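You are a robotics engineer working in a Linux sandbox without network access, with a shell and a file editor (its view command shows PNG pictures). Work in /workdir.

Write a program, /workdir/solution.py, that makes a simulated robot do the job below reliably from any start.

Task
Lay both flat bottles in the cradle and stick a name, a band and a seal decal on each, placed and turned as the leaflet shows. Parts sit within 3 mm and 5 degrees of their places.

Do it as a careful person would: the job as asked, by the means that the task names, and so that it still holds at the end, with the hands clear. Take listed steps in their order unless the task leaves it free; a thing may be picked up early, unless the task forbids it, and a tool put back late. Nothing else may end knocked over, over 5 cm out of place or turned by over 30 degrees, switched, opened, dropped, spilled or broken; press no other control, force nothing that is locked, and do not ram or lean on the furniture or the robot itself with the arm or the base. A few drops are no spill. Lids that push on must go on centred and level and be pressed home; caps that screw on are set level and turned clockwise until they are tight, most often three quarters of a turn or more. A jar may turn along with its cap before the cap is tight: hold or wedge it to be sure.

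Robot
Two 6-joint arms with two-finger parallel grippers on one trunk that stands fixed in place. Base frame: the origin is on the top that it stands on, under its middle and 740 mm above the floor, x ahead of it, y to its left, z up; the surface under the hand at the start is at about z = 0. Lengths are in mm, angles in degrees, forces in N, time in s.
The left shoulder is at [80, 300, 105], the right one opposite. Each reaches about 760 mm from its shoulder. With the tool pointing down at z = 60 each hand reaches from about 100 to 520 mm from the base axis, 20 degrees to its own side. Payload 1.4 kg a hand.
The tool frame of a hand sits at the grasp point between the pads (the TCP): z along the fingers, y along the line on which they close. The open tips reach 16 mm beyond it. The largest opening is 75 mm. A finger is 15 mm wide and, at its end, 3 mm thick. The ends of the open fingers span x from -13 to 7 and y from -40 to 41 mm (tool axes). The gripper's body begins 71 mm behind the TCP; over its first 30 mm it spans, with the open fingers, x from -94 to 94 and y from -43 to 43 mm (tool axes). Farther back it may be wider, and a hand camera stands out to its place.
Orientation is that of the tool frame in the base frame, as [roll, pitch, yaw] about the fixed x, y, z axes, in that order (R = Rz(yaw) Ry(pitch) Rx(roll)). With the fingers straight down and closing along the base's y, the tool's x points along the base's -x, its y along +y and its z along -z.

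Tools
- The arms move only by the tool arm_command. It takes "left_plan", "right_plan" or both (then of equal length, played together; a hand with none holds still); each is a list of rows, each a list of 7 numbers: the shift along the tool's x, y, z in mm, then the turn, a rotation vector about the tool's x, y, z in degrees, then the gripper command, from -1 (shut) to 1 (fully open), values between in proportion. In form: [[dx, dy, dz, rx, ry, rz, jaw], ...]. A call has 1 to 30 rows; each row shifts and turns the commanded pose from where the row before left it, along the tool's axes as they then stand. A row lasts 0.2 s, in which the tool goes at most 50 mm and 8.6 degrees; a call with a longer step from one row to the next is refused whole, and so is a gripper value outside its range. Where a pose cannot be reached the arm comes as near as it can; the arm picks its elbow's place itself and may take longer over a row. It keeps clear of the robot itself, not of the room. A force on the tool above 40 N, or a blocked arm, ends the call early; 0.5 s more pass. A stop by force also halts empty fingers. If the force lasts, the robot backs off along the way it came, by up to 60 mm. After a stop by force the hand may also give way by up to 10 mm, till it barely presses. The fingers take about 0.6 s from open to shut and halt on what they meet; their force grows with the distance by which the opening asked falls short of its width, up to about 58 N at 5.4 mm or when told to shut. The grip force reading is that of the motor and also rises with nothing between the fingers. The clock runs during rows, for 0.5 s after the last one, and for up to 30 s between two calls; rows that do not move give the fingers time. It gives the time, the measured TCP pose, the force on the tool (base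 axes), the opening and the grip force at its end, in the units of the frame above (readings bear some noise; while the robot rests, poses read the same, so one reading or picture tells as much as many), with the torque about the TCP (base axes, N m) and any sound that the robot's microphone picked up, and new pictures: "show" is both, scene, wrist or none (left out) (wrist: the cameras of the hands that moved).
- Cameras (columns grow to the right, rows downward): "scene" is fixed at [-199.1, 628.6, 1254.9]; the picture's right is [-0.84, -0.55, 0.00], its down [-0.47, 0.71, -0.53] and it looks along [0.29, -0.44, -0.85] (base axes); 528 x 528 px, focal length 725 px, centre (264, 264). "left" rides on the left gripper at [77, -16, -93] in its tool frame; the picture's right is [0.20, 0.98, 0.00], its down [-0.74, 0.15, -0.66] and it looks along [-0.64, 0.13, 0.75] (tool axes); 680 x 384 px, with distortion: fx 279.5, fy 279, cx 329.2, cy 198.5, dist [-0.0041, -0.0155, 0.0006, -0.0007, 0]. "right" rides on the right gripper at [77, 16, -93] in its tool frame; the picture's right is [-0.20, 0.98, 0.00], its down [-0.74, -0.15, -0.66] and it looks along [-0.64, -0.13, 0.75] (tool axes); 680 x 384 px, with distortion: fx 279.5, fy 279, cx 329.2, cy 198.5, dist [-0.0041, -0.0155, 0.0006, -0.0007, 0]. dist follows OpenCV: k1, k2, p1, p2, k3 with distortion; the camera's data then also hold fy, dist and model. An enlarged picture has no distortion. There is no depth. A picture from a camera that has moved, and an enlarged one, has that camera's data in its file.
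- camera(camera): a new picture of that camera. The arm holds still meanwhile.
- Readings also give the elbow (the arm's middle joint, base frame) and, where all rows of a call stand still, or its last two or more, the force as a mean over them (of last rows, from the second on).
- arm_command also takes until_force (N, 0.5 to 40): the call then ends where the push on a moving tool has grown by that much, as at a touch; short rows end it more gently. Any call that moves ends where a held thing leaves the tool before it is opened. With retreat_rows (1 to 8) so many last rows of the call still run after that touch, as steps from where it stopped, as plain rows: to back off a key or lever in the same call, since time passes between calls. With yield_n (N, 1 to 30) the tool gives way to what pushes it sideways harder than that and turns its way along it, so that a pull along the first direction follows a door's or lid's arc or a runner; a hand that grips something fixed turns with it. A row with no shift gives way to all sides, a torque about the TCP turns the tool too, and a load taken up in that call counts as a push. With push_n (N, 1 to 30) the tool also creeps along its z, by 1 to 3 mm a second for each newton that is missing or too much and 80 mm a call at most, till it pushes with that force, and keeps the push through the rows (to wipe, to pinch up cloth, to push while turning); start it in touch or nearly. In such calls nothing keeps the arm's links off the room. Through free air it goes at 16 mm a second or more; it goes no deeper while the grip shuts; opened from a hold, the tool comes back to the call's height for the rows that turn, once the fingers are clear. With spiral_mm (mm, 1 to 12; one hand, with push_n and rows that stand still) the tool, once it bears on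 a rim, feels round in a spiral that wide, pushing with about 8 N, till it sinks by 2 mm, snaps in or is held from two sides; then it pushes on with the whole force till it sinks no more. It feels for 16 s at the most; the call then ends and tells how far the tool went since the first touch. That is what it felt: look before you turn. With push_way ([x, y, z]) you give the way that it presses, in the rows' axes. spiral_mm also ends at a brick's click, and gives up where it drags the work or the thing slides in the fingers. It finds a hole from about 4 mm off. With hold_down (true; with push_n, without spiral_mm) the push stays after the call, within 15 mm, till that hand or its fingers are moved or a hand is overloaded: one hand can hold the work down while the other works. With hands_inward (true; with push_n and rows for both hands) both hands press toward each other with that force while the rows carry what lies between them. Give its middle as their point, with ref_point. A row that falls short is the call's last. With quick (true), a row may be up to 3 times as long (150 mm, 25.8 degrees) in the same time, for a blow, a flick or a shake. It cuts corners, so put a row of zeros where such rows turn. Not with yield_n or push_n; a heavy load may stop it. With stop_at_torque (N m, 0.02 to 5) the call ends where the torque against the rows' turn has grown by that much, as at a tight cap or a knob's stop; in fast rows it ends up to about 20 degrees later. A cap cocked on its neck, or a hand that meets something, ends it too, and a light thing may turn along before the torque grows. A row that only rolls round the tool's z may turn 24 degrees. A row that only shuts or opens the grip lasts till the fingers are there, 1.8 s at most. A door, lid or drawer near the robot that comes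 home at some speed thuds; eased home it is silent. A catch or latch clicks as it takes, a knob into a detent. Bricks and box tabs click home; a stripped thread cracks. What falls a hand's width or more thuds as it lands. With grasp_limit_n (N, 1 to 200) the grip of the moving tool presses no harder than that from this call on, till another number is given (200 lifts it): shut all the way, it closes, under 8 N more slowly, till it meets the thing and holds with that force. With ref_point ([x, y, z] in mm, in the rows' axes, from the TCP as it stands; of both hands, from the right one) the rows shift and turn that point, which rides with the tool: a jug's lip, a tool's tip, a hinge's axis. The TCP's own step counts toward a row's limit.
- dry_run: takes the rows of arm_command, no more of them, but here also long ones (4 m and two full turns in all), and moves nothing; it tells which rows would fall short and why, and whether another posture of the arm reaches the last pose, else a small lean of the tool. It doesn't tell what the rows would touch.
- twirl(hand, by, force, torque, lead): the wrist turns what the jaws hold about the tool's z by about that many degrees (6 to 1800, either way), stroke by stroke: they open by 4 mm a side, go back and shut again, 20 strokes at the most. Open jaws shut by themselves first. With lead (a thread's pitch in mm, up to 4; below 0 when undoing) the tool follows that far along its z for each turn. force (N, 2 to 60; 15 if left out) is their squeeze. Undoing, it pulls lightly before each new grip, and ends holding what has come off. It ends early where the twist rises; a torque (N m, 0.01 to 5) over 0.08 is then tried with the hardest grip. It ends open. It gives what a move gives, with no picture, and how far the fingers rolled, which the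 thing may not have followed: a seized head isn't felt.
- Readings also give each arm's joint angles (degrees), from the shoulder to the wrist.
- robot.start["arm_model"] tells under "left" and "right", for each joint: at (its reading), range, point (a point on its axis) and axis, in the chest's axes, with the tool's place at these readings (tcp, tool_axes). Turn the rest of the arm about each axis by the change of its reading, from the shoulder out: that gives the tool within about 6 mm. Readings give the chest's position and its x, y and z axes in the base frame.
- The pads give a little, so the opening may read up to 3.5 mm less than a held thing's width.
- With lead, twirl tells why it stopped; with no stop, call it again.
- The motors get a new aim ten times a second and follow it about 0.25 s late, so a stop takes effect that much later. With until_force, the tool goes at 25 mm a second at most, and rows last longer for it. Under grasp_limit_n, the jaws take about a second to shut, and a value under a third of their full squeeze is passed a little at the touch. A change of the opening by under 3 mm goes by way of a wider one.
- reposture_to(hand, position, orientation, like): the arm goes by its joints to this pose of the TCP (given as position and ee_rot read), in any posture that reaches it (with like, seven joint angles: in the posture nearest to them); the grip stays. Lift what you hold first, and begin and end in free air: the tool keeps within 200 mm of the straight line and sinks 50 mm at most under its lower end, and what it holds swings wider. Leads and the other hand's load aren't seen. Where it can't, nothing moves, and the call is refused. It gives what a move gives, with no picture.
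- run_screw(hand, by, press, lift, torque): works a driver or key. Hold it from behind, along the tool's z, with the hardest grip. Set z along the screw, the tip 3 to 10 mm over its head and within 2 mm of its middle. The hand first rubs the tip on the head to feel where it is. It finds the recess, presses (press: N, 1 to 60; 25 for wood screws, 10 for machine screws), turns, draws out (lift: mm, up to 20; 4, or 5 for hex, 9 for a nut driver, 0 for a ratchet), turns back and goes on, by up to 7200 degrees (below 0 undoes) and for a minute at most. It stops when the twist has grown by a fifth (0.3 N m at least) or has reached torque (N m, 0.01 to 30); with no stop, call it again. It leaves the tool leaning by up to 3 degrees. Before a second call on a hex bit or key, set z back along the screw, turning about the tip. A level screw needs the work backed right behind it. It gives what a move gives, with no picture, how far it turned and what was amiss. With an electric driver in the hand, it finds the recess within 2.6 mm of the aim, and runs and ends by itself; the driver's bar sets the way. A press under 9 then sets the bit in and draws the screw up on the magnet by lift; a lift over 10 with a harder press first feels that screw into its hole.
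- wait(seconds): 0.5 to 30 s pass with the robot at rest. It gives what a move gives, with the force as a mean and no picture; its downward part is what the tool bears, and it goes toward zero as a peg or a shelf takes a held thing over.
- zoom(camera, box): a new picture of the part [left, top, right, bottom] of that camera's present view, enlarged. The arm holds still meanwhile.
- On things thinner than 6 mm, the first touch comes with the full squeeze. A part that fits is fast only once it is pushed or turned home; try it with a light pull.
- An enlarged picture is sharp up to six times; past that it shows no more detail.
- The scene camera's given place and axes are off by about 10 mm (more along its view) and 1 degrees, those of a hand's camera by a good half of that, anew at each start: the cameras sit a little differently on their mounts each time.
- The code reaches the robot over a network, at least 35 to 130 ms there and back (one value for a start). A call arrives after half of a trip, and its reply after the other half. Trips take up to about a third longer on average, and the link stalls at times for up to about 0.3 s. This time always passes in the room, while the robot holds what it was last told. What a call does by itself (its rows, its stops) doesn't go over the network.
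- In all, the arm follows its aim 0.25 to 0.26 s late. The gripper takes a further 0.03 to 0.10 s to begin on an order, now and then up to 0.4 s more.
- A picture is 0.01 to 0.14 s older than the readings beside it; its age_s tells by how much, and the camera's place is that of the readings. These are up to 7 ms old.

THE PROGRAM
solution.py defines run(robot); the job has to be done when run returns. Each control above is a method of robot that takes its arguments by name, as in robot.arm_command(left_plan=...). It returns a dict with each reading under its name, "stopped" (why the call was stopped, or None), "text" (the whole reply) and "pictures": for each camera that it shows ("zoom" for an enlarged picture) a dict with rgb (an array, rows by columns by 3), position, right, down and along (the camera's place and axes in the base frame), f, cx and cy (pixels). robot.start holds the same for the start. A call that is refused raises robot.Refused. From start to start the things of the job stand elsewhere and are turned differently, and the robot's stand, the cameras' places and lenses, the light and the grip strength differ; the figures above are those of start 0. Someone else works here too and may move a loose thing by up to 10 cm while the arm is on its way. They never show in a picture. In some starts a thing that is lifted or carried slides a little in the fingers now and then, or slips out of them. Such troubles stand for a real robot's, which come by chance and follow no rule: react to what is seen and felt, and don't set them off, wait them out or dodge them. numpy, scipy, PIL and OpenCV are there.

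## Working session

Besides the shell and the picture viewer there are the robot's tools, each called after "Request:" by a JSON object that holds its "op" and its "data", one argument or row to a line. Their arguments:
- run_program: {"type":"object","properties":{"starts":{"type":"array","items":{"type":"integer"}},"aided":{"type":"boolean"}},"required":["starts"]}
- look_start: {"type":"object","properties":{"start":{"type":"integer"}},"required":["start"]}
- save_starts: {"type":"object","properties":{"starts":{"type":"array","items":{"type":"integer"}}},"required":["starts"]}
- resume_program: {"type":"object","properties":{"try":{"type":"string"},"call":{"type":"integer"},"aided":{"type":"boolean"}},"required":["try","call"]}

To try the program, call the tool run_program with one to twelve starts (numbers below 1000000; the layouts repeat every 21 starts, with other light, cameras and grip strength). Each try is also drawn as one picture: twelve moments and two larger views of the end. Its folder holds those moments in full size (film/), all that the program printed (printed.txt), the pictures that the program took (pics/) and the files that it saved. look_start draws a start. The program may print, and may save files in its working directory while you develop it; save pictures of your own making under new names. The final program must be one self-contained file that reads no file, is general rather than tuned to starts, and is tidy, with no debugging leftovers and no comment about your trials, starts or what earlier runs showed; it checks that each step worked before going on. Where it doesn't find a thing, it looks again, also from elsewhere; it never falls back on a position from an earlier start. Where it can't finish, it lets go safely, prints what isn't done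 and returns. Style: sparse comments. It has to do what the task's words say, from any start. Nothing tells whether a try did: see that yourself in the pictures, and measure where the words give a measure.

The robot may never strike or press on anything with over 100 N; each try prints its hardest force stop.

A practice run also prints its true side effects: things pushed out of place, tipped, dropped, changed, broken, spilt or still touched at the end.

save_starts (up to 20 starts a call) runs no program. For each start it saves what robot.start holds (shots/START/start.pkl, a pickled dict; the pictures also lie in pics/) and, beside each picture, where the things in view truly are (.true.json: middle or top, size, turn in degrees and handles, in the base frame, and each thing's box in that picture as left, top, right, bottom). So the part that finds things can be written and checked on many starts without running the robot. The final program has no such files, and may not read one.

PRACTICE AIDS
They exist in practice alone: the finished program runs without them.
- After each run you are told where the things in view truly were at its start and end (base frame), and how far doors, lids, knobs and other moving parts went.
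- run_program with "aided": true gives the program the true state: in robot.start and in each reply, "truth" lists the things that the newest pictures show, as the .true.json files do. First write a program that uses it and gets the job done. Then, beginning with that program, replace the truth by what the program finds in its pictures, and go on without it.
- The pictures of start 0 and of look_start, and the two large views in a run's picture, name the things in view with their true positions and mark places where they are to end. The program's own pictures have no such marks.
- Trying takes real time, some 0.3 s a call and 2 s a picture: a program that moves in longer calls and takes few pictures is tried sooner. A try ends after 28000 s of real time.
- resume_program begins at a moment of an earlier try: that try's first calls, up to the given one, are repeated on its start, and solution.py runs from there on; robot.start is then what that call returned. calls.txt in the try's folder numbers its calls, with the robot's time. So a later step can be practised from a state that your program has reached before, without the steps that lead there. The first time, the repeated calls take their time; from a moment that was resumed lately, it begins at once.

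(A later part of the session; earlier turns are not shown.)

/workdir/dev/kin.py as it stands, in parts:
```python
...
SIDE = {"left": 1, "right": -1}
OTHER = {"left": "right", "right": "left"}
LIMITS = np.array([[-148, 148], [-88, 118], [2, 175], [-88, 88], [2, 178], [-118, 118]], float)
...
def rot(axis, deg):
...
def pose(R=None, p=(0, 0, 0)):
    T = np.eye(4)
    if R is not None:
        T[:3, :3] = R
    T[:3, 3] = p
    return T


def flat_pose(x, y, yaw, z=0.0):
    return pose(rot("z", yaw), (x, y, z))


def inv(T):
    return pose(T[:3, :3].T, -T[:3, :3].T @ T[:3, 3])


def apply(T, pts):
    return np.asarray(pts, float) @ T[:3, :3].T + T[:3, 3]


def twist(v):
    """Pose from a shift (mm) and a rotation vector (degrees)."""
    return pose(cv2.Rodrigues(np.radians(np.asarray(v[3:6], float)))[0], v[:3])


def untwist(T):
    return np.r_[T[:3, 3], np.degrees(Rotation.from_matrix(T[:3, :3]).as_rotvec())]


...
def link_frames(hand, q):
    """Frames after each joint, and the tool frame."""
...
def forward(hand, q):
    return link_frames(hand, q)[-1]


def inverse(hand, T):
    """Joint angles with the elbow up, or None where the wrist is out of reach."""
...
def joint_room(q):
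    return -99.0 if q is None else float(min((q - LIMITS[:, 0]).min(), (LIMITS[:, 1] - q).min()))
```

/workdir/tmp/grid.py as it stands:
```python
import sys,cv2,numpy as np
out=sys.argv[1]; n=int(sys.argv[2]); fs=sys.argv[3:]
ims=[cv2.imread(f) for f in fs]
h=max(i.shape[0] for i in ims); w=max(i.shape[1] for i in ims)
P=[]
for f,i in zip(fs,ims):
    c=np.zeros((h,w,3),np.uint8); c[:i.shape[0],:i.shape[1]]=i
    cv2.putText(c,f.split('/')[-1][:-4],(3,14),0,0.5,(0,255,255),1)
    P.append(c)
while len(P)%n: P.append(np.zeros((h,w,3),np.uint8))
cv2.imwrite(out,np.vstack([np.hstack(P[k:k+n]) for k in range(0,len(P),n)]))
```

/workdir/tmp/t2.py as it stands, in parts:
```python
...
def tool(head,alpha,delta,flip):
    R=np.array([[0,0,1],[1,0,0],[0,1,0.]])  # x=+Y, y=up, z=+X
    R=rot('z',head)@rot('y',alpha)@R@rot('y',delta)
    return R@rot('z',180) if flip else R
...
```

Request:
{"op": "run_program", "data": {
  "starts": [11],
  "aided": true
}}

```text
start 11: the program ran to its end; ended at 16 s after 20 calls; force stops 0; side effects: none; picture: runs/007_start11/film.png
truly, at the start (base frame, mm): flat red bottle middle [135.0, 467.0, 17.0], turned -93.0 degrees; band decal middle [240.0, 317.0, 75.0], turned 17.0 degrees; name decal middle [257.0, 280.0, 75.0], turned -73.0 degrees; blue seal decal middle [265.0, 235.0, 75.0], turned 17.0 degrees; flat red bottle middle [297.0, -353.0, 17.0], turned -57.0 degrees; band decal middle [163.0, -134.0, 75.0], turned -9.0 degrees; name decal middle [163.0, -175.0, 75.0], turned -99.0 degrees; green seal decal middle [149.0, -219.0, 75.0], turned -9.0 degrees; decal feeder middle [289.0, 286.0, 38.0], turned -73.0 degrees; name decal carton middle [560.0, -290.0, 35.0], turned -87.0 degrees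; decal feeder middle [194.0, -183.0, 38.0], turned -99.0 degrees; seal decal carton middle [550.0, -465.0, 35.0], turned -95.0 degrees; decal squeegee middle [315.0, 40.0, 30.0], turned -90.0 degrees; leaflet middle [488.0, 77.0, 133.0], turned -86.0 degrees
truly, at the end (base frame, mm): flat red bottle middle [135.0, 467.0, 17.0], turned -93.0 degrees; band decal middle [240.0, 317.0, 75.0], turned 17.0 degrees; name decal middle [257.0, 280.0, 75.0], turned -73.0 degrees; blue seal decal middle [265.0, 235.0, 75.0], turned 17.0 degrees; flat red bottle middle [297.0, -353.0, 17.0], turned -57.0 degrees; band decal middle [163.0, -134.0, 75.0], turned -9.0 degrees; name decal middle [163.0, -175.0, 75.0], turned -99.0 degrees; green seal decal middle [149.0, -219.0, 75.0], turned -9.0 degrees; decal feeder middle [194.0, -183.0, 38.0], turned -99.0 degrees; decal squeegee middle [315.0, 40.0, 30.0], turned -90.0 degrees; leaflet middle [488.0, 77.0, 133.0], turned -86.0 degrees; decal feeder middle [289.0, 286.0, 38.0], turned -73.0 degrees; name decal carton middle [560.0, -290.0, 35.0], turned -87.0 degrees
[ 45.66885689 -40.5690959  137.83341494  13.17602852  62.23273885
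  -9.85024187]
left [45.7, -40.3, 0.0, 137.4, 13.3, 63.1, -9.4] 74.9
[42.96496554  1.47446668 99.69881206 78.82672126 90.         42.96496554]
right [42.6, 2.3, 0.0, 99.2, 79.2, 89.2, 42.7] 74.9
[42.96496554  1.47446668 99.69881206 78.82672126 90.         42.96496554]
right [42.9, 2.2, 0.0, 99.2, 79.2, 89.7, 43.0] 8.0
[ 50.92458198   6.41931496  94.39742724  79.1832578   90.
 -39.07541802]
right [50.8, 6.1, 0.0, 94.7, 79.2, 89.9, -39.0] 74.5
[ 50.92458198   6.41931496  94.39742724  79.1832578   90.
 -39.07541802]
right [50.8, 6.1, 0.0, 94.7, 79.2, 89.9, -39.1] 8.0
[ 36.57900328  -5.61052903 106.51608612  79.0944429   90.
 116.57900328]
right [36.6, -5.0, 0.0, 106.2, 79.2, 89.8, 116.2] 8.0
[ 36.57900328  -5.61052903 106.51608612  79.0944429   90.
 116.57900328]
right [36.6, -5.1, 0.0, 106.3, 79.2, 89.8, 116.2] 74.9
```

```bash
cd /workdir; python3 tmp/grid.py tmp/a.png 2 runs/007_start11/pics/*zoom.png; python3 -c "
import cv2; cv2.imwrite('tmp/a.png',cv2.imread('tmp/a.png')[::-1,::-1])"
```

```text
(no output)
```

View /workdir/tmp/a.png

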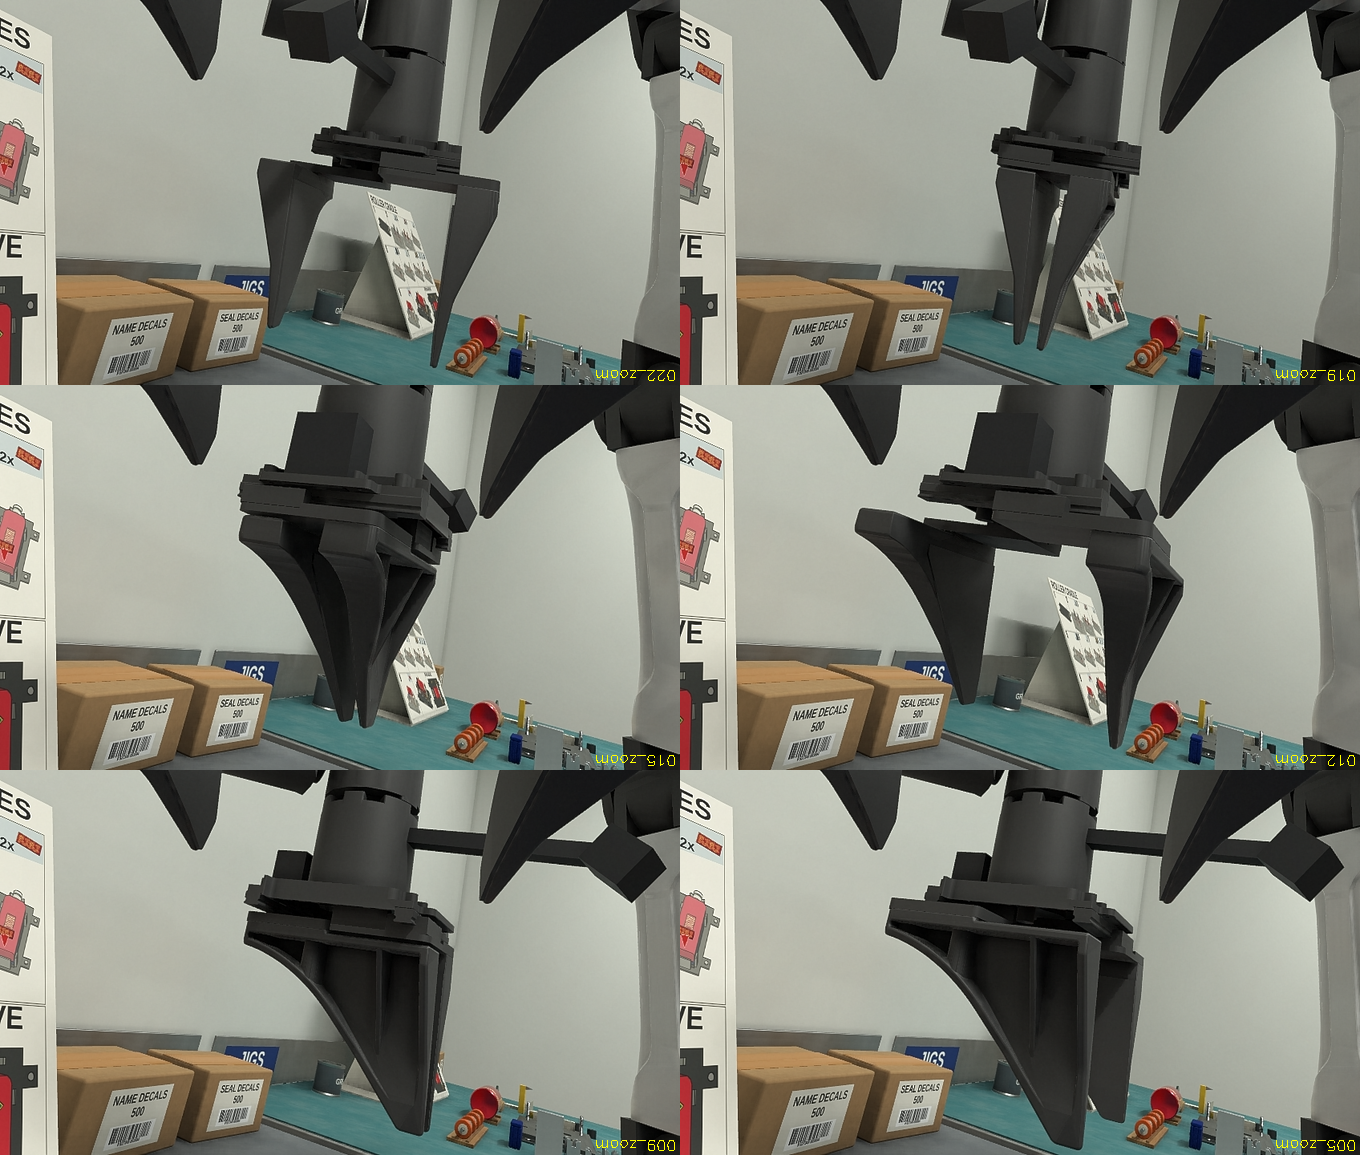

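```bash
cd /workdir; cat > dev/room.py <<'E'


# ---------------------------------------------------------------- clearance and paths

LINK_BALLS = [  # frame index, centre, radius
    (0, (0, 0, -65), 45), (0, (12, 0, -5), 50),
    (1, (0, 0, 55), 38), (1, (0, 0, 100), 34), (1, (0, 0, 145), 34), (1, (0, 0, 190), 36), (1, (0, 0, 230), 42),
    (2, (0, 0, 0), 48), (2, (-45, 0, 45), 42), (2, (-60, 0, 95), 30), (2, (-60, 0, 140), 28),
    (2, (-60, 0, 185), 30), (3, (0, 0, 0), 42), (3, (-35, 0, 40), 26), (3, (-58, 0, 74), 34),
    (3, (-82, 0, 74), 33), (5, (0, 0, 0), 34), (5, (0, 0, 32), 31), (5, (0, 0, 60), 31),
]
BODY_BALLS = [((x, y, -80), 15) for x in (-78, -52, -27, -3) for y in (-30, 0, 30)] + [
    ((-78, 0, -103), 16), ((5, 0, -120), 9), ((30, 0, -114), 9), ((55, 0, -108), 12), ((84, 0, -100), 27)]
BLADE_BALLS = [((1, 1.5, 11), 6), ((-1, 2, 1), 8), ((-3, 3, -11), 10), ((-3, 5, -26), 10), ((-18, 5, -26), 10),
               ((-3, 8, -43), 11), ((-28, 8, -43), 13), ((-3, 10, -60), 12), ((-28, 10, -60), 13),
               ((-52, 10, -58), 13), ((-75, 10, -64), 11)]
MAST = np.array([(0, 0, 10, 52), (0, 0, 55, 42)] + [(-0.36 * (z - 70), 0, z, 27) for z in range(90, 560, 30)], float)
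N_LINK = len(LINK_BALLS)
N_TIP = 6  # the last balls are the ends of the two fingers
_link_frame = np.array([b[0] for b in LINK_BALLS])
_link_point = np.array([b[1] for b in LINK_BALLS], float)


def hand_balls(gap):
    blades = [((c[0], s * (c[1] + gap / 2), c[2]), r) for c, r in BLADE_BALLS[::-1] for s in (1, -1)]
    return np.array([(*c, r) for c, r in BODY_BALLS + blades], float)


def arm_balls(hand, q, tool):
    F = np.array(link_frames(hand, q))
    G = F[_link_frame]
    links = np.einsum("nij,nj->ni", G[:, :3, :3], _link_point) + G[:, :3, 3]
    return np.c_[np.r_[links, apply(F[-1], tool[:, :3])], np.r_[[b[2] for b in LINK_BALLS], tool[:, 3]]]


def ball_gaps(a, b):
    d = np.sqrt(((a[:, None, :3] - b[None, :, :3]) ** 2).sum(2))
    return (d - a[:, 3:] - b[:, 3]).min(1)


class Space:
    """Free space of one arm: boxes (pose, half sizes), the mast, the table and the other arm."""

    def __init__(self, hand, boxes, other, tool, near=None):
        self.hand, self.tool, self.near = hand, tool, near
        self.into = np.array([inv(T) for T, _ in boxes])
        self.half = np.array([h for _, h in boxes], float)
        self.fixed = MAST if other is None else np.r_[MAST, other]

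    def gaps(self, q):
        b = arm_balls(self.hand, q, self.tool)
        m = b[2:]
        local = np.einsum("kij,nj->kni", self.into[:, :3, :3], m[:, :3]) + self.into[:, None, :3, 3]
        out = np.abs(local) - self.half[:, None]
        d = np.linalg.norm(np.maximum(out, 0), axis=2) + np.minimum(out.max(2), 0)
        room = np.minimum(d.min(0), m[:, 2]) - m[:, 3]
        robot = ball_gaps(m, self.fixed)
        robot[11:] = np.minimum(robot[11:], ball_gaps(b[13:], b[:7]))
        robot[N_LINK - 2:] = np.minimum(robot[N_LINK - 2:], ball_gaps(b[N_LINK:], b[7:11]))
        return room, robot

    def clearance(self, q, tips=True):
        if joint_room(q) < 1.5:
            return -99.0
        room, robot = self.gaps(q)
        return float(min(room.min() if tips else room[:-N_TIP].min(), robot.min() + 6))

    def line_free(self, a, b, need):
        n = int(np.abs((b - a) * (1, 1, 1, 0.7, 0.5, 0.4)).max() / 1.6) + 1
        order = sorted(range(1, n + 1), key=lambda k: -(k & -k))
        return all(self.clearance(a + (b - a) * k / n) >= need(a + (b - a) * k / n) for k in order)

    def path(self, start, goal, margin=18.0):
        """Joint path by two growing trees; the margin is relaxed close to tight ends."""
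        ends = [(q, min(self.clearance(q), margin) - 1.5) for q in (start, goal)]

        def need(q):
            return min([margin] + [c + 0.8 * max(np.abs(q - e).max() - 3, 0) for e, c in ends])

        if self.line_free(start, goal, need):
            return [start, goal]
        rng = np.random.default_rng(1)
        low = np.maximum(np.minimum(start, goal) - (35, 45, 35, 50, 40, 50), LIMITS[:, 0] + 4)
        high = np.minimum(np.maximum(start, goal) + (35, 15, 25, 25, 40, 50), LIMITS[:, 1] - 4)
        trees = [([start], [-1]), ([goal], [-1])]

        def grow(tree, target, reach):
            nodes, parents = tree
            i = int(np.argmin(np.linalg.norm(np.array(nodes) - target, axis=1)))
            step = target - nodes[i]
            new = nodes[i] + step * min(1.0, reach / (np.linalg.norm(step) + 1e-9))
            if not self.line_free(nodes[i], new, need):
                return False
            nodes.append(new)
            parents.append(i)
            return True

        def chain(tree):
            i, out = len(tree[0]) - 1, []
            while i >= 0:
                out.append(tree[0][i])
                i = tree[1][i]
            return out

        for k in range(900):
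            a, b = trees[k % 2], trees[1 - k % 2]
            if grow(a, rng.uniform(low, high), rng.choice((12, 30, 60))) and grow(b, a[0][-1], 1e3):
                way = chain(trees[0])[::-1] + chain(trees[1])[1:]
                break
        else:
            return None
        for _ in range(25):
            if len(way) < 3:
                break
            i, j = sorted(rng.choice(len(way) - 1, 2, replace=False))
            a, b = (way[n] + (way[n + 1] - way[n]) * rng.choice((0, rng.random(), 1)) for n in (i, j))
            if self.line_free(a, b, need):
                way = way[:i + 1] + [a, b] + way[j + 1:]
                way = [q for n, q in enumerate(way) if n == 0 or np.abs(q - way[n - 1]).max() > 1e-6]
        return way


def box(T, low, high):
    low, high = np.array(low, float), np.array(high, float)
    return T @ pose(None, (low + high) / 2), (high - low) / 2
E
cat > dev/arm0.py <<'E'


def read_q(r, hand):
    return np.delete(np.array(r[hand + "_joint angles"], float), 2)


def read_pose(r, hand):
    return pose(Rotation.from_euler("xyz", r[hand + "_ee_rot"], degrees=True).as_matrix(), r[hand + "_position"])


class Rig:
    def __init__(self, robot, boxes):
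        self.robot, self.boxes, self.r = robot, boxes, robot.start
        self.cmd = {h: read_pose(self.r, h) for h in SIDE}
        self.gap = {h: self.r[h + "_finger_gap"] for h in SIDE}

    def q(self, h):
        return read_q(self.r, h)

    def space(self, h, gap=None):
        o = OTHER[h]
        return Space(h, self.boxes, arm_balls(o, self.q(o), hand_balls(self.gap[o])), hand_balls(self.gap[h] if gap is None else gap))

    def send(self, h, poses, gap=None, **kw):
        if gap is not None:
            self.gap[h] = gap
        rows = []
        for T in poses:
            rows.append([*untwist(inv(self.cmd[h]) @ T), self.gap[h] / 37.5 - 1])
            self.cmd[h] = T
        for k in range(0, len(rows), 30):
            self.r = self.robot.arm_command(**{h + "_plan": [[float(x) for x in r] for r in rows[k:k + 30]]}, **(kw if k + 30 >= len(rows) else {}))
            if self.r["stopped"]:
                print("STOPPED", self.r["stopped"])
                self.cmd[h] = read_pose(self.r, h)
                break
        return self.r

    def line(self, h, T, mm=20, deg=6, **kw):
        A = self.cmd[h]
        v = untwist(inv(A) @ T)
        n = int(max(np.linalg.norm(v[:3]) / mm, np.linalg.norm(v[3:]) / deg)) + 1
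        return self.send(h, [A @ twist(v * k / n) for k in range(1, n + 1)], **kw)

    def travel(self, h, goal, **kw):
        start = inverse(h, self.cmd[h])
        way = self.space(h).path(start, goal)
        if way is None:
            return None
        poses = []
        for a, b in zip(way, way[1:]):
            n = int(np.abs(b - a).max() / 8) + 1
            while True:
                Ts = [forward(h, a + (b - a) * k / n) for k in range(n + 1)]
                v = np.array([untwist(inv(A) @ B) for A, B in zip(Ts, Ts[1:])])
                if np.linalg.norm(v[:, :3], axis=1).max() < 35 and np.linalg.norm(v[:, 3:], axis=1).max() < 8.2:
                    break
                n += 1
            poses += Ts[1:]
        return self.send(h, poses + poses[-1:], **kw)


def truth_world(truth):
    W = {}
    y0 = [t for t in truth if t["name"] == "decal squeegee"][0]["centre"][1]
    W["cradle"] = flat_pose(165, y0, 0)
    for t in truth:
        h = "left" if t["centre"][1] > y0 else "right"
        T = flat_pose(t["centre"][0], t["centre"][1], t["yaw"] + 90)
        if t["name"] == "decal feeder":
            W["feeder", h] = T
        if t["name"] == "flat red bottle":
            W["bottle", h] = T
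        if t["name"] == "leaflet":
            W["leaflet"] = T
    return W


def world_boxes(W):
    B = [box(W["cradle"], (-96, -112, 0), (92, 112, 56)), box(W["cradle"], (138, -60, 0), (162, 60, 56)),
         box(np.eye(4), (490, -700, 0), (700, 700, 72))]
    for h in SIDE:
        B.append(box(W["feeder", h], (-61, -66, 60), (41, 66, 76)))
        B.append(box(W["feeder", h], (-41, -66, 0), (41, 66, 76)))
        B.append(box(W["bottle", h], (-87, -29, 0), (87, 29, 34)))
    B.append(box(W["leaflet"] @ pose(rot("y", 27), (-96, 0, 0)), (0, -210, -20), (100, 210, 300)))
    return B


MOUNT = {h: pose(np.array([[0.20 * s, 0.98, 0], [-0.74, 0.15 * s, -0.66], [-0.64, 0.13 * s, 0.75]]).T, (77, -16 * s, -93)) for h, s in SIDE.items()}
E
cat > tmp/exp.py <<'E'
def run(robot):
    import pickle
    W=truth_world(robot.start['truth'])
    rig=Rig(robot,world_boxes(W))
    rng=np.random.default_rng(5)
    log=[]
    for h in SIDE:
        home=rig.q(h)
        n=0
        while n<22:
            what='cradle' if n%3 else 'feeder'
            aim=apply(W['cradle'],(rng.uniform(-40,40),rng.uniform(-30,70)*SIDE[h],20)) if what=='cradle' else apply(W['feeder',h],(-20,0,75))
            R=rot('z',rng.uniform(-180,180))@rot('y',180-rng.uniform(0,50))@rot('z',rng.uniform(-180,180))
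            C=R@MOUNT[h][:3,:3]
            d=C@np.array([0,-0.33,0.94])
            if d[2]>-0.7: continue
            cam=aim-d*rng.uniform(170,260)
            T=pose(R,cam-R@MOUNT[h][:3,3])
            q=inverse(h,T)
            if joint_room(q)<5 or rig.space(h).clearance(q)<28: continue
            r=rig.travel(h,q)
            if r is None: continue
            p=robot.camera(camera=h)['pictures'][h]
            r=robot.wait(seconds=0.5); rig.r=r
            print(h,what,q.round(1),(rig.q(h)-q).round(1),r['t'])
            log.append((h,what,q,rig.q(h),read_pose(r,h),p))
            n+=1
        rig.travel(h,home)
    pickle.dump((W,log),open('cal.pkl','wb'))
E
cat dev/kin.py dev/room.py dev/arm0.py tmp/exp.py > solution.py
```

```text
(no output)
```

Request:
{"op": "run_program", "data": {
  "starts": [11,4],
  "aided": true
}}

```text
start 11: the program ran to its end; ended at 221 s after 136 calls; force stops 0; side effects: none; picture: runs/008_start11/film.png
truly, at the start (base frame, mm): flat red bottle middle [135.0, 467.0, 17.0], turned -93.0 degrees; band decal middle [240.0, 317.0, 75.0], turned 17.0 degrees; name decal middle [257.0, 280.0, 75.0], turned -73.0 degrees; blue seal decal middle [265.0, 235.0, 75.0], turned 17.0 degrees; flat red bottle middle [297.0, -353.0, 17.0], turned -57.0 degrees; band decal middle [163.0, -134.0, 75.0], turned -9.0 degrees; name decal middle [163.0, -175.0, 75.0], turned -99.0 degrees; green seal decal middle [149.0, -219.0, 75.0], turned -9.0 degrees; decal feeder middle [289.0, 286.0, 38.0], turned -73.0 degrees; name decal carton middle [560.0, -290.0, 35.0], turned -87.0 degrees; decal feeder middle [194.0, -183.0, 38.0], turned -99.0 degrees; seal decal carton middle [550.0, -465.0, 35.0],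 turned -95.0 degrees; decal squeegee middle [315.0, 40.0, 30.0], turned -90.0 degrees; leaflet middle [488.0, 77.0, 133.0], turned -86.0 degrees
truly, at the end (base frame, mm): flat red bottle middle [135.0, 467.0, 17.0], turned -93.0 degrees; band decal middle [240.0, 317.0, 75.0], turned 17.0 degrees; name decal middle [257.0, 280.0, 75.0], turned -73.0 degrees; blue seal decal middle [265.0, 235.0, 75.0], turned 17.0 degrees; flat red bottle middle [297.0, -353.0, 17.0], turned -57.0 degrees; band decal middle [163.0, -134.0, 75.0], turned -9.0 degrees; name decal middle [163.0, -175.0, 75.0], turned -99.0 degrees; green seal decal middle [149.0, -219.0, 75.0], turned -9.0 degrees; decal feeder middle [289.0, 286.0, 38.0], turned -73.0 degrees; name decal carton middle [560.0, -290.0, 35.0], turned -87.0 degrees; seal decal carton middle [550.0, -465.0, 35.0], turned -95.0 degrees; decal feeder middle [194.0, -183.0, 38.0], turned -99.0 degrees; decal squeegee middle [315.0, 40.0, 30.0], turned -90.0 degrees; leaflet middle [488.0, 77.0, 133.0], turned -86.0 degrees
 -0.7  0.5  0.5 -0.4] 89.1
left cradle [  81.1   -7.8  108.6   80.1   88.3 -105.6] [-0.3 -0.3  0.3 -0.5 -0.7  0.3] 98.8
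left cradle [57.4 12.7 96.5 79.4 83.5 41. ] [ 0.2 -0.7  0.4  0.4  0.5 -0.7] 104.9
left feeder [ 12.8 -14.5 109.1  76.5 103.1  31.7] [ 0.5  0.7 -0.6  0.6 -0.6  0.4] 108.4
left cradle [67.6  2.7 97.  73.3 86.6  8.6] [-0.7 -0.4  0.3  0.8  0.4 -0.1] 112.4
left cradle [ 87.2 -30.9 138.5  47.6 105.7 -97.4] [-0.5  0.5 -0.6  0.6 -0.6  0. ] 117.5
left feeder [ -6.6 -14.7 112.7  77.4  66.4 -70.5] [ 0.3  0.1  0.4 -0.7  0.4 -0.4] 122.6
right feeder [ 35.4 -17.2 115.4  76.7  86.6  14.1] [-0.7  0.8 -0.5  0.4  0.3 -0.6] 128.9
right cradle [ 45.2  -6.7 108.9  69.7  77.9  93.4] [-0.2 -0.6  0.6  0.4  0.7 -0.3] 132.8
right cradle [ 66.7 -15.8 113.6  64.   88.1  66.1] [-0.4  0.7 -0.3  0.5 -0.5 -0. ] 136.1
right feeder [ 39.4 -22.4 115.7  81.   74.8 -55. ] [-0.2  0.4 -0.3 -0.6  0.3  0.1] 141.2
right cradle [29.  14.1 96.7 77.4 54.4 34.8] [ 0.4 -0.5  0.3  0.6  0.5 -0.2] 146.0
right cradle [52.5 17.  96.6 68.1 62.8 57.9] [ 0.1 -0.6 -0.5  0.6 -0.3  0.2] 148.7
right feeder [ 22.8 -33.8 122.   79.3  84.1  48.5] [ 0.6  0.2 -0.2 -0.8 -0.3  0.5] 152.2
right cradle [ 73.7 -17.7 120.8  46.7  95.5  58.2] [-0.1 -0.8  0.3  0.4 -0.5 -0.2] 155.8
right cradle [ 60.6  -4.2 110.   61.   91.5  44.6] [ 0.4 -0.8  1.  -0.7  0.3  0.3] 158.2
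right feeder [ 81.1 -21.7 122.3  77.4 104.8 -40.7] [-0.3  0.5 -0.4 -0.5 -0.3  0.4] 163.0
right cradle [  97.6   22.1   87.2   83.   122.1 -102.4] [-0.1 -1.   0.7  0.1 -0.5  0.4] 167.1
right cradle [ 74.4  15.4  79.5  79.2  88.4 -48.2] [ 0.   0.7  0.7  0.2  0.4 -0.5] 171.4
right feeder [ 58.8 -25.3 118.6  79.  109.4  48.8] [ 0.2  0.5 -0.4  0.5 -0.3 -0.3] 176.3
right cradle [ 87.3   9.6  91.1  71.9 106.1 -57.8] [-0.3 -0.7  0.9  0.4  0.3  0.5] 181.7
right cradle [ 47.8  13.3 100.5  75.9  64.7  83.7] [-0.1 -0.3 -0.4 -0.4  0.4 -0.6] 188.6
right feeder [ 48.4 -40.8 126.2  73.4  81.4 -50.5] [-0.   0.3 -0.5  0.6 -0.3  0.2] 194.4
right cradle [ 79.9  19.5  85.   80.   88.7 -92.1] [-0.4 -0.5  1.  -0.9 -0.5  0.1] 198.3
right cradle [ 67.   -6.1 109.2  56.   84.7  36.2] [-0.1  0.7 -0.5  0.8  0.2 -0.8] 203.8
right feeder [ 33.3 -38.7 117.6  82.7  77.  -37. ] [ 0.2  0.2 -0.4 -0.4  0.3  0. ] 207.7
right cradle [ 69.8  21.4  83.2  81.3  87.3 -71. ] [-0.6 -0.9  1.2  0.1 -0.5 -0.2] 211.7
right cradle [ 63.5   0.5 108.   60.4  77.5 -58.9] [ 0.1  0.5  0.1  0.2  0.5 -0.5] 214.4
right feeder [ 44.4  -9.6 109.9  80.2  89.9   2.2] [ 0.1  0.7 -0.2 -0.7 -0.2 -0.7] 218.5

start 4: the program crashed; ended at 0 s after 1 calls; force stops 0; side effects: none; picture: runs/008_start4/film.png
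truly, at the start (base frame, mm): flat red bottle middle [314.0, 345.0, 17.0], turned -78.0 degrees; band decal middle [194.0, 223.0, 75.0], turned -4.0 degrees; name decal middle [197.0, 182.0, 75.0], turned -94.0 degrees; blue seal decal middle [187.0, 138.0, 75.0], turned -4.0 degrees; flat red bottle middle [270.0, -455.0, 17.0], turned -71.0 degrees; band decal middle [266.0, -183.0, 75.0], turned -7.0 degrees; name decal middle [267.0, -225.0, 75.0], turned -97.0 degrees; green seal decal middle [255.0, -269.0, 75.0], turned -7.0 degrees; decal feeder middle [299.0, -232.0, 38.0], turned -97.0 degrees; name decal carton middle [560.0, -390.0, 35.0], turned -87.0 degrees; decal feeder middle [229.0, 176.0, 38.0], turned -94.0 degrees; leaflet middle [512.0, -58.0, 133.0], turned -87.0 degrees; decal squeegee middle [315.0, -60.0, 30.0], turned -90.0 degrees; seal decal carton middle [550.0, -565.0, 35.0], turned -95.0 degrees
truly, at the end (base frame, mm): flat red bottle middle [314.0, 345.0, 17.0], turned -78.0 degrees; band decal middle [194.0, 223.0, 75.0], turned -4.0 degrees; name decal middle [197.0, 182.0, 75.0], turned -94.0 degrees; blue seal decal middle [187.0, 138.0, 75.0], turned -4.0 degrees; flat red bottle middle [270.0, -455.0, 17.0], turned -71.0 degrees; band decal middle [266.0, -183.0, 75.0], turned -7.0 degrees; name decal middle [267.0, -225.0, 75.0], turned -97.0 degrees; green seal decal middle [255.0, -269.0, 75.0], turned -7.0 degrees; decal feeder middle [299.0, -232.0, 38.0], turned -97.0 degrees; name decal carton middle [560.0, -390.0, 35.0], turned -87.0 degrees; decal feeder middle [229.0, 176.0, 38.0], turned -94.0 degrees; leaflet middle [512.0, -58.0, 133.0], turned -87.0 degrees; decal squeegee middle [315.0, -60.0, 30.0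], turned -90.0 degrees; seal decal carton middle [550.0, -565.0, 35.0], turned -95.0 degrees
Traceback (most recent call last):
  File "solution.py", line 334, in run
    r=rig.travel(h,q)
  File "solution.py", line 283, in travel
    return self.send(h, poses + poses[-1:], **kw)
           ~~~~~~~~~^^^^^^^^^^^^^^^^^^^^^^^^^^^^^
  File "solution.py", line 255, in send
    self.r = self.robot.arm_command(**{h + "_plan": [[float(x) for x in r] for r in rows[k:k + 30]]}, **(kw if k + 30 >= len(rows) else {}))
             ~~~~~~~~~~~~~~~~~~~~~~^^^^^^^^^^^^^^^^^^^^^^^^^^^^^^^^^^^^^^^^^^^^^^^^^^^^^^^^^^^^^^^^^^^^^^^^^^^^^^^^^^^^^^^^^^^^^^^^^^^^^^^^^
Refused: 1.0026666666666664 is not a number from -1 to 1
```

```bash
cd /workdir; ls runs runs/008*; cat runs/008*/printed.txt
```

```text
runs:
002_start1
003_start8
004_start3
005_start18
006_start11
007_start11
008_start11
008_start4

runs/008_start11:
cal.pkl
calls.txt
film
film.png
pics
printed.txt
solution.py

runs/008_start4:
film
film.png
pics
printed.txt
solution.py
left feeder [-51.4 -19.3 126.5  77.7  50.3  12.5] [ 0.2  0.4 -0.3 -0.8  0.4 -0.2] 4.0
left cradle [ 77.2  -4.9 109.3  75.4  87.9 -95.4] [-0.2 -0.3 -0.3  0.3 -0.3  0.4] 13.0
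left cradle [ 59.2 -11.3 111.6  76.9  88.3  79.7] [ 0.2  0.6 -0.5 -0.6 -0.4 -0.5] 19.7
left feeder [ -4.   -4.7 101.9  82.8  90.   37.6] [ 0.6 -0.8  0.9 -0.7 -0.3  0.7] 23.2
left cradle [ 50.9  -6.9 113.1  65.6  75.6 -32.8] [-0.3  0.7 -0.7  0.7  0.3  0.3] 28.4
left cradle [ 12.  -29.8 135.6  67.5  55.6 103.1] [ 0.1  0.7 -0.7 -0.7  0.3 -0.3] 34.7
left feeder [-40.7 -11.4 118.5  82.3  63.5  55.5] [ 0.1 -0.6  0.8 -0.4 -0.7  0.2] 38.0
left cradle [ 92.9   8.4  94.4  81.3 108.6  19.1] [-0.4 -0.7  0.5  0.3 -0.6  0.1] 44.4
left cradle [ 80.2   1.3  97.7  77.2  97.7 -11.4] [ 0.2  0.8 -0.8  0.6  0.5  0. ] 47.3
left feeder [-14.2 -39.9 118.9  80.9  83.2  84.6] [-0.2  0.5 -0.7 -0.5  0.1 -0.6] 54.1
left cradle [ 33.4   0.4 104.4  73.8  64.1  39.6] [-0.1 -0.3  0.5  0.3  0.5  0.6] 58.5
left cradle [  96.    -1.8  115.    76.9  114.1 -103.4] [-0.   0.5 -0.5 -0.5 -0.5  0.7] 65.9
left feeder [ -3.8 -29.  119.   68.6  83.3   2.7] [-0.   0.7 -0.6  0.3  0.3 -0.6] 73.3
left cradle [ 55.3   2.1 104.5  73.5  72.5 -84.9] [-0.3 -0.8  0.9 -0.8  0.3  0.1] 78.8
left cradle [ 67.3   9.7  91.4  77.5  92.8 -31.4] [-0.3 -0.4  0.4 -0.8 -0.5 -0.6] 82.1
left feeder [-37.7 -32.8 129.   74.6  66.7  66.7] [ 0.5  0.8 -0.7  0.5  0.5 -0.4] 89.1
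left cradle [  81.1   -7.8  108.6   80.1   88.3 -105.6] [-0.3 -0.3  0.3 -0.5 -0.7  0.3] 98.8
left cradle [57.4 12.7 96.5 79.4 83.5 41. ] [ 0.2 -0.7  0.4  0.4  0.5 -0.7] 104.9
left feeder [ 12.8 -14.5 109.1  76.5 103.1  31.7] [ 0.5  0.7 -0.6  0.6 -0.6  0.4] 108.4
left cradle [67.6  2.7 97.  73.3 86.6  8.6] [-0.7 -0.4  0.3  0.8  0.4 -0.1] 112.4
left cradle [ 87.2 -30.9 138.5  47.6 105.7 -97.4] [-0.5  0.5 -0.6  0.6 -0.6  0. ] 117.5
left feeder [ -6.6 -14.7 112.7  77.4  66.4 -70.5] [ 0.3  0.1  0.4 -0.7  0.4 -0.4] 122.6
right feeder [ 35.4 -17.2 115.4  76.7  86.6  14.1] [-0.7  0.8 -0.5  0.4  0.3 -0.6] 128.9
right cradle [ 45.2  -6.7 108.9  69.7  77.9  93.4] [-0.2 -0.6  0.6  0.4  0.7 -0.3] 132.8
right cradle [ 66.7 -15.8 113.6  64.   88.1  66.1] [-0.4  0.7 -0.3  0.5 -0.5 -0. ] 136.1
right feeder [ 39.4 -22.4 115.7  81.   74.8 -55. ] [-0.2  0.4 -0.3 -0.6  0.3  0.1] 141.2
right cradle [29.  14.1 96.7 77.4 54.4 34.8] [ 0.4 -0.5  0.3  0.6  0.5 -0.2] 146.0
right cradle [52.5 17.  96.6 68.1 62.8 57.9] [ 0.1 -0.6 -0.5  0.6 -0.3  0.2] 148.7
right feeder [ 22.8 -33.8 122.   79.3  84.1  48.5] [ 0.6  0.2 -0.2 -0.8 -0.3  0.5] 152.2
right cradle [ 73.7 -17.7 120.8  46.7  95.5  58.2] [-0.1 -0.8  0.3  0.4 -0.5 -0.2] 155.8
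right cradle [ 60.6  -4.2 110.   61.   91.5  44.6] [ 0.4 -0.8  1.  -0.7  0.3  0.3] 158.2
right feeder [ 81.1 -21.7 122.3  77.4 104.8 -40.7] [-0.3  0.5 -0.4 -0.5 -0.3  0.4] 163.0
right cradle [  97.6   22.1   87.2   83.   122.1 -102.4] [-0.1 -1.   0.7  0.1 -0.5  0.4] 167.1
right cradle [ 74.4  15.4  79.5  79.2  88.4 -48.2] [ 0.   0.7  0.7  0.2  0.4 -0.5] 171.4
right feeder [ 58.8 -25.3 118.6  79.  109.4  48.8] [ 0.2  0.5 -0.4  0.5 -0.3 -0.3] 176.3
right cradle [ 87.3   9.6  91.1  71.9 106.1 -57.8] [-0.3 -0.7  0.9  0.4  0.3  0.5] 181.7
right cradle [ 47.8  13.3 100.5  75.9  64.7  83.7] [-0.1 -0.3 -0.4 -0.4  0.4 -0.6] 188.6
right feeder [ 48.4 -40.8 126.2  73.4  81.4 -50.5] [-0.   0.3 -0.5  0.6 -0.3  0.2] 194.4
right cradle [ 79.9  19.5  85.   80.   88.7 -92.1] [-0.4 -0.5  1.  -0.9 -0.5  0.1] 198.3
right cradle [ 67.   -6.1 109.2  56.   84.7  36.2] [-0.1  0.7 -0.5  0.8  0.2 -0.8] 203.8
right feeder [ 33.3 -38.7 117.6  82.7  77.  -37. ] [ 0.2  0.2 -0.4 -0.4  0.3  0. ] 207.7
right cradle [ 69.8  21.4  83.2  81.3  87.3 -71. ] [-0.6 -0.9  1.2  0.1 -0.5 -0.2] 211.7
right cradle [ 63.5   0.5 108.   60.4  77.5 -58.9] [ 0.1  0.5  0.1  0.2  0.5 -0.5] 214.4
right feeder [ 44.4  -9.6 109.9  80.2  89.9   2.2] [ 0.1  0.7 -0.2 -0.7 -0.2 -0.7] 218.5
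Traceback (most recent call last):
  File "solution.py", line 334, in run
    r=rig.travel(h,q)
  File "solution.py", line 283, in travel
    return self.send(h, poses + poses[-1:], **kw)
           ~~~~~~~~~^^^^^^^^^^^^^^^^^^^^^^^^^^^^^
  File "solution.py", line 255, in send
    self.r = self.robot.arm_command(**{h + "_plan": [[float(x) for x in r] for r in rows[k:k + 30]]}, **(kw if k + 30 >= len(rows) else {}))
             ~~~~~~~~~~~~~~~~~~~~~~^^^^^^^^^^^^^^^^^^^^^^^^^^^^^^^^^^^^^^^^^^^^^^^^^^^^^^^^^^^^^^^^^^^^^^^^^^^^^^^^^^^^^^^^^^^^^^^^^^^^^^^^^
Refused: 1.0026666666666664 is not a number from -1 to 1
```

```bash
cd /workdir; sed -i 's|self.gap\[h\] / 37.5 - 1\]|min(1.0, self.gap[h] / 37.5 - 1)]|' dev/arm0.py
cat > dev/cam.py <<'E'


# ---------------------------------------------------------------- pictures

class View:
    """A picture with its lens; `told` is the camera's pose as the robot reports it."""

    def __init__(self, pic):
        self.rgb = np.asarray(pic["rgb"])
        self.f = np.array([pic["f"], pic.get("fy", pic["f"])], float)
        self.c = np.array([pic["cx"], pic["cy"]], float) - 0.5
        self.dist = np.array(pic["dist"], float) if pic.get("dist") is not None else np.zeros(5)
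        u, _, vt = np.linalg.svd(np.c_[pic["right"], pic["down"], pic["along"]])
        self.told = pose(u @ vt, pic["position"])
        self.size = np.array(self.rgb.shape[1::-1])
        self.maps = {}

    def pixel(self, P):
        """Pixels of points given in the camera's frame."""
        xy = P[..., :2] / np.maximum(P[..., 2:], 1e-3)
        if self.dist.any():
            k1, k2, p1, p2, k3 = self.dist
            x, y = xy[..., 0], xy[..., 1]
            r2 = np.minimum(x * x + y * y, 2.6)
            k = 1 + r2 * (k1 + r2 * (k2 + r2 * k3))
            xy = np.stack([x * k + 2 * p1 * x * y + p2 * (r2 + 2 * x * x),
                           y * k + p1 * (r2 + 2 * y * y) + 2 * p2 * x * y], -1)
        return xy * self.f + self.c

    def rays(self, uv):
        K = np.array([[self.f[0], 0, self.c[0]], [0, self.f[1], self.c[1]], [0, 0, 1]])
        xy = cv2.undistortPoints(np.asarray(uv, float).reshape(-1, 1, 2), K, self.dist).reshape(-1, 2)
        return np.c_[xy, np.ones(len(xy))]

    def inside(self, uv, edge=1):
        return ((uv >= edge) & (uv <= self.size - 1 - edge)).all(-1)


def sample(img, uv):
    uv = np.asarray(uv, np.float32)
    flat = uv.reshape(-1, 2)
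    pad = -len(flat) % 1000
    grid = np.pad(flat, ((0, pad), (0, 0))).reshape(-1, 1000, 2)
    out = cv2.remap(img, grid, None, cv2.INTER_LINEAR, borderMode=cv2.BORDER_REPLICATE)
    return out.reshape(-1, *img.shape[2:])[:len(flat)].reshape(*uv.shape[:-1], *img.shape[2:])
E
cat > dev/load.py <<'E'
import sys,os
def load(*names):
    g={}
    exec(compile('\n'.join(open(f'/workdir/dev/{n}.py').read() for n in names),'sol','exec'),g)
    g['np'].set_printoptions(precision=2,suppress=True,linewidth=170)
    return g
E
cat > tmp/t3.py <<'E'
import sys,pickle; sys.path.insert(0,'dev')
from load import load
globals().update(load('kin','room','cam','arm0'))
W,log=pickle.load(open('runs/008_start11/cal.pkl','rb'))
def rect(x0,x1,y0,y1,z): return np.array([(x0,y0,z),(x1,y0,z),(x1,y1,z),(x0,y1,z)],float)
ims=[]
for h,what,qc,q,T,p in log[:3]+log[4:5]+log[22:26]:
    v=View(p); im=v.rgb[:,:,::-1].copy()
    print(h,(inv(T)@v.told).round(4).tolist())
    def draw(T,P):
        Q=apply(inv(v.told)@T,P)
        if Q[:,2].min()>20: cv2.polylines(im,[v.pixel(Q).round().astype(np.int32)],True,(0,255,0),1)
    for s in (1,-1): draw(W['cradle'],rect(-84,54,68*s-30,68*s+30,20))
    for k in SIDE: draw(W['feeder',k],rect(-40.5,38.5,-64,64,75))
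    ims.append(im)
cv2.imwrite('tmp/a.png',np.vstack([np.hstack(ims[k:k+2]) for k in range(0,8,2)]))
E
python3 tmp/t3.py
```

```text
left [[0.2026, -0.7394, -0.6421, 77.1619], [0.9793, 0.1536, 0.132, -15.2607], [0.001, -0.6555, 0.7552, -92.2367], [0.0, 0.0, 0.0, 1.0]]
left [[0.2012, -0.7385, -0.6435, 77.7398], [0.9795, 0.1512, 0.1327, -15.4175], [-0.0007, -0.657, 0.7538, -92.1181], [0.0, 0.0, 0.0, 1.0]]
left [[0.2015, -0.739, -0.6429, 77.2381], [0.9795, 0.1529, 0.1313, -16.5301], [0.0012, -0.6562, 0.7546, -92.0658], [0.0, 0.0, 0.0, 1.0]]
left [[0.2013, -0.7376, -0.6445, 77.5946], [0.9795, 0.1518, 0.1322, -15.5228], [0.0003, -0.658, 0.7531, -92.1204], [0.0, 0.0, 0.0, 1.0]]
right [[-0.2042, -0.7381, -0.6431, 77.4927], [0.9789, -0.1529, -0.1354, 16.5599], [0.0016, -0.6572, 0.7537, -93.1231], [0.0, 0.0, 0.0, 1.0]]
right [[-0.2045, -0.7375, -0.6436, 77.7042], [0.9789, -0.1541, -0.1344, 15.8416], [-0.0, -0.6575, 0.7534, -92.9472], [0.0, 0.0, 0.0, 1.0]]
right [[-0.2034, -0.7375, -0.644, 77.8175], [0.9791, -0.152, -0.1351, 16.2668], [0.0017, -0.658, 0.753, -92.9243], [0.0, 0.0, 0.0, 1.0]]
right [[-0.2036, -0.7391, -0.6421, 77.1183], [0.9791, -0.1532, -0.1341, 16.1812], [0.0007, -0.656, 0.7548, -92.7352], [0.0, 0.0, 0.0, 1.0]]
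```

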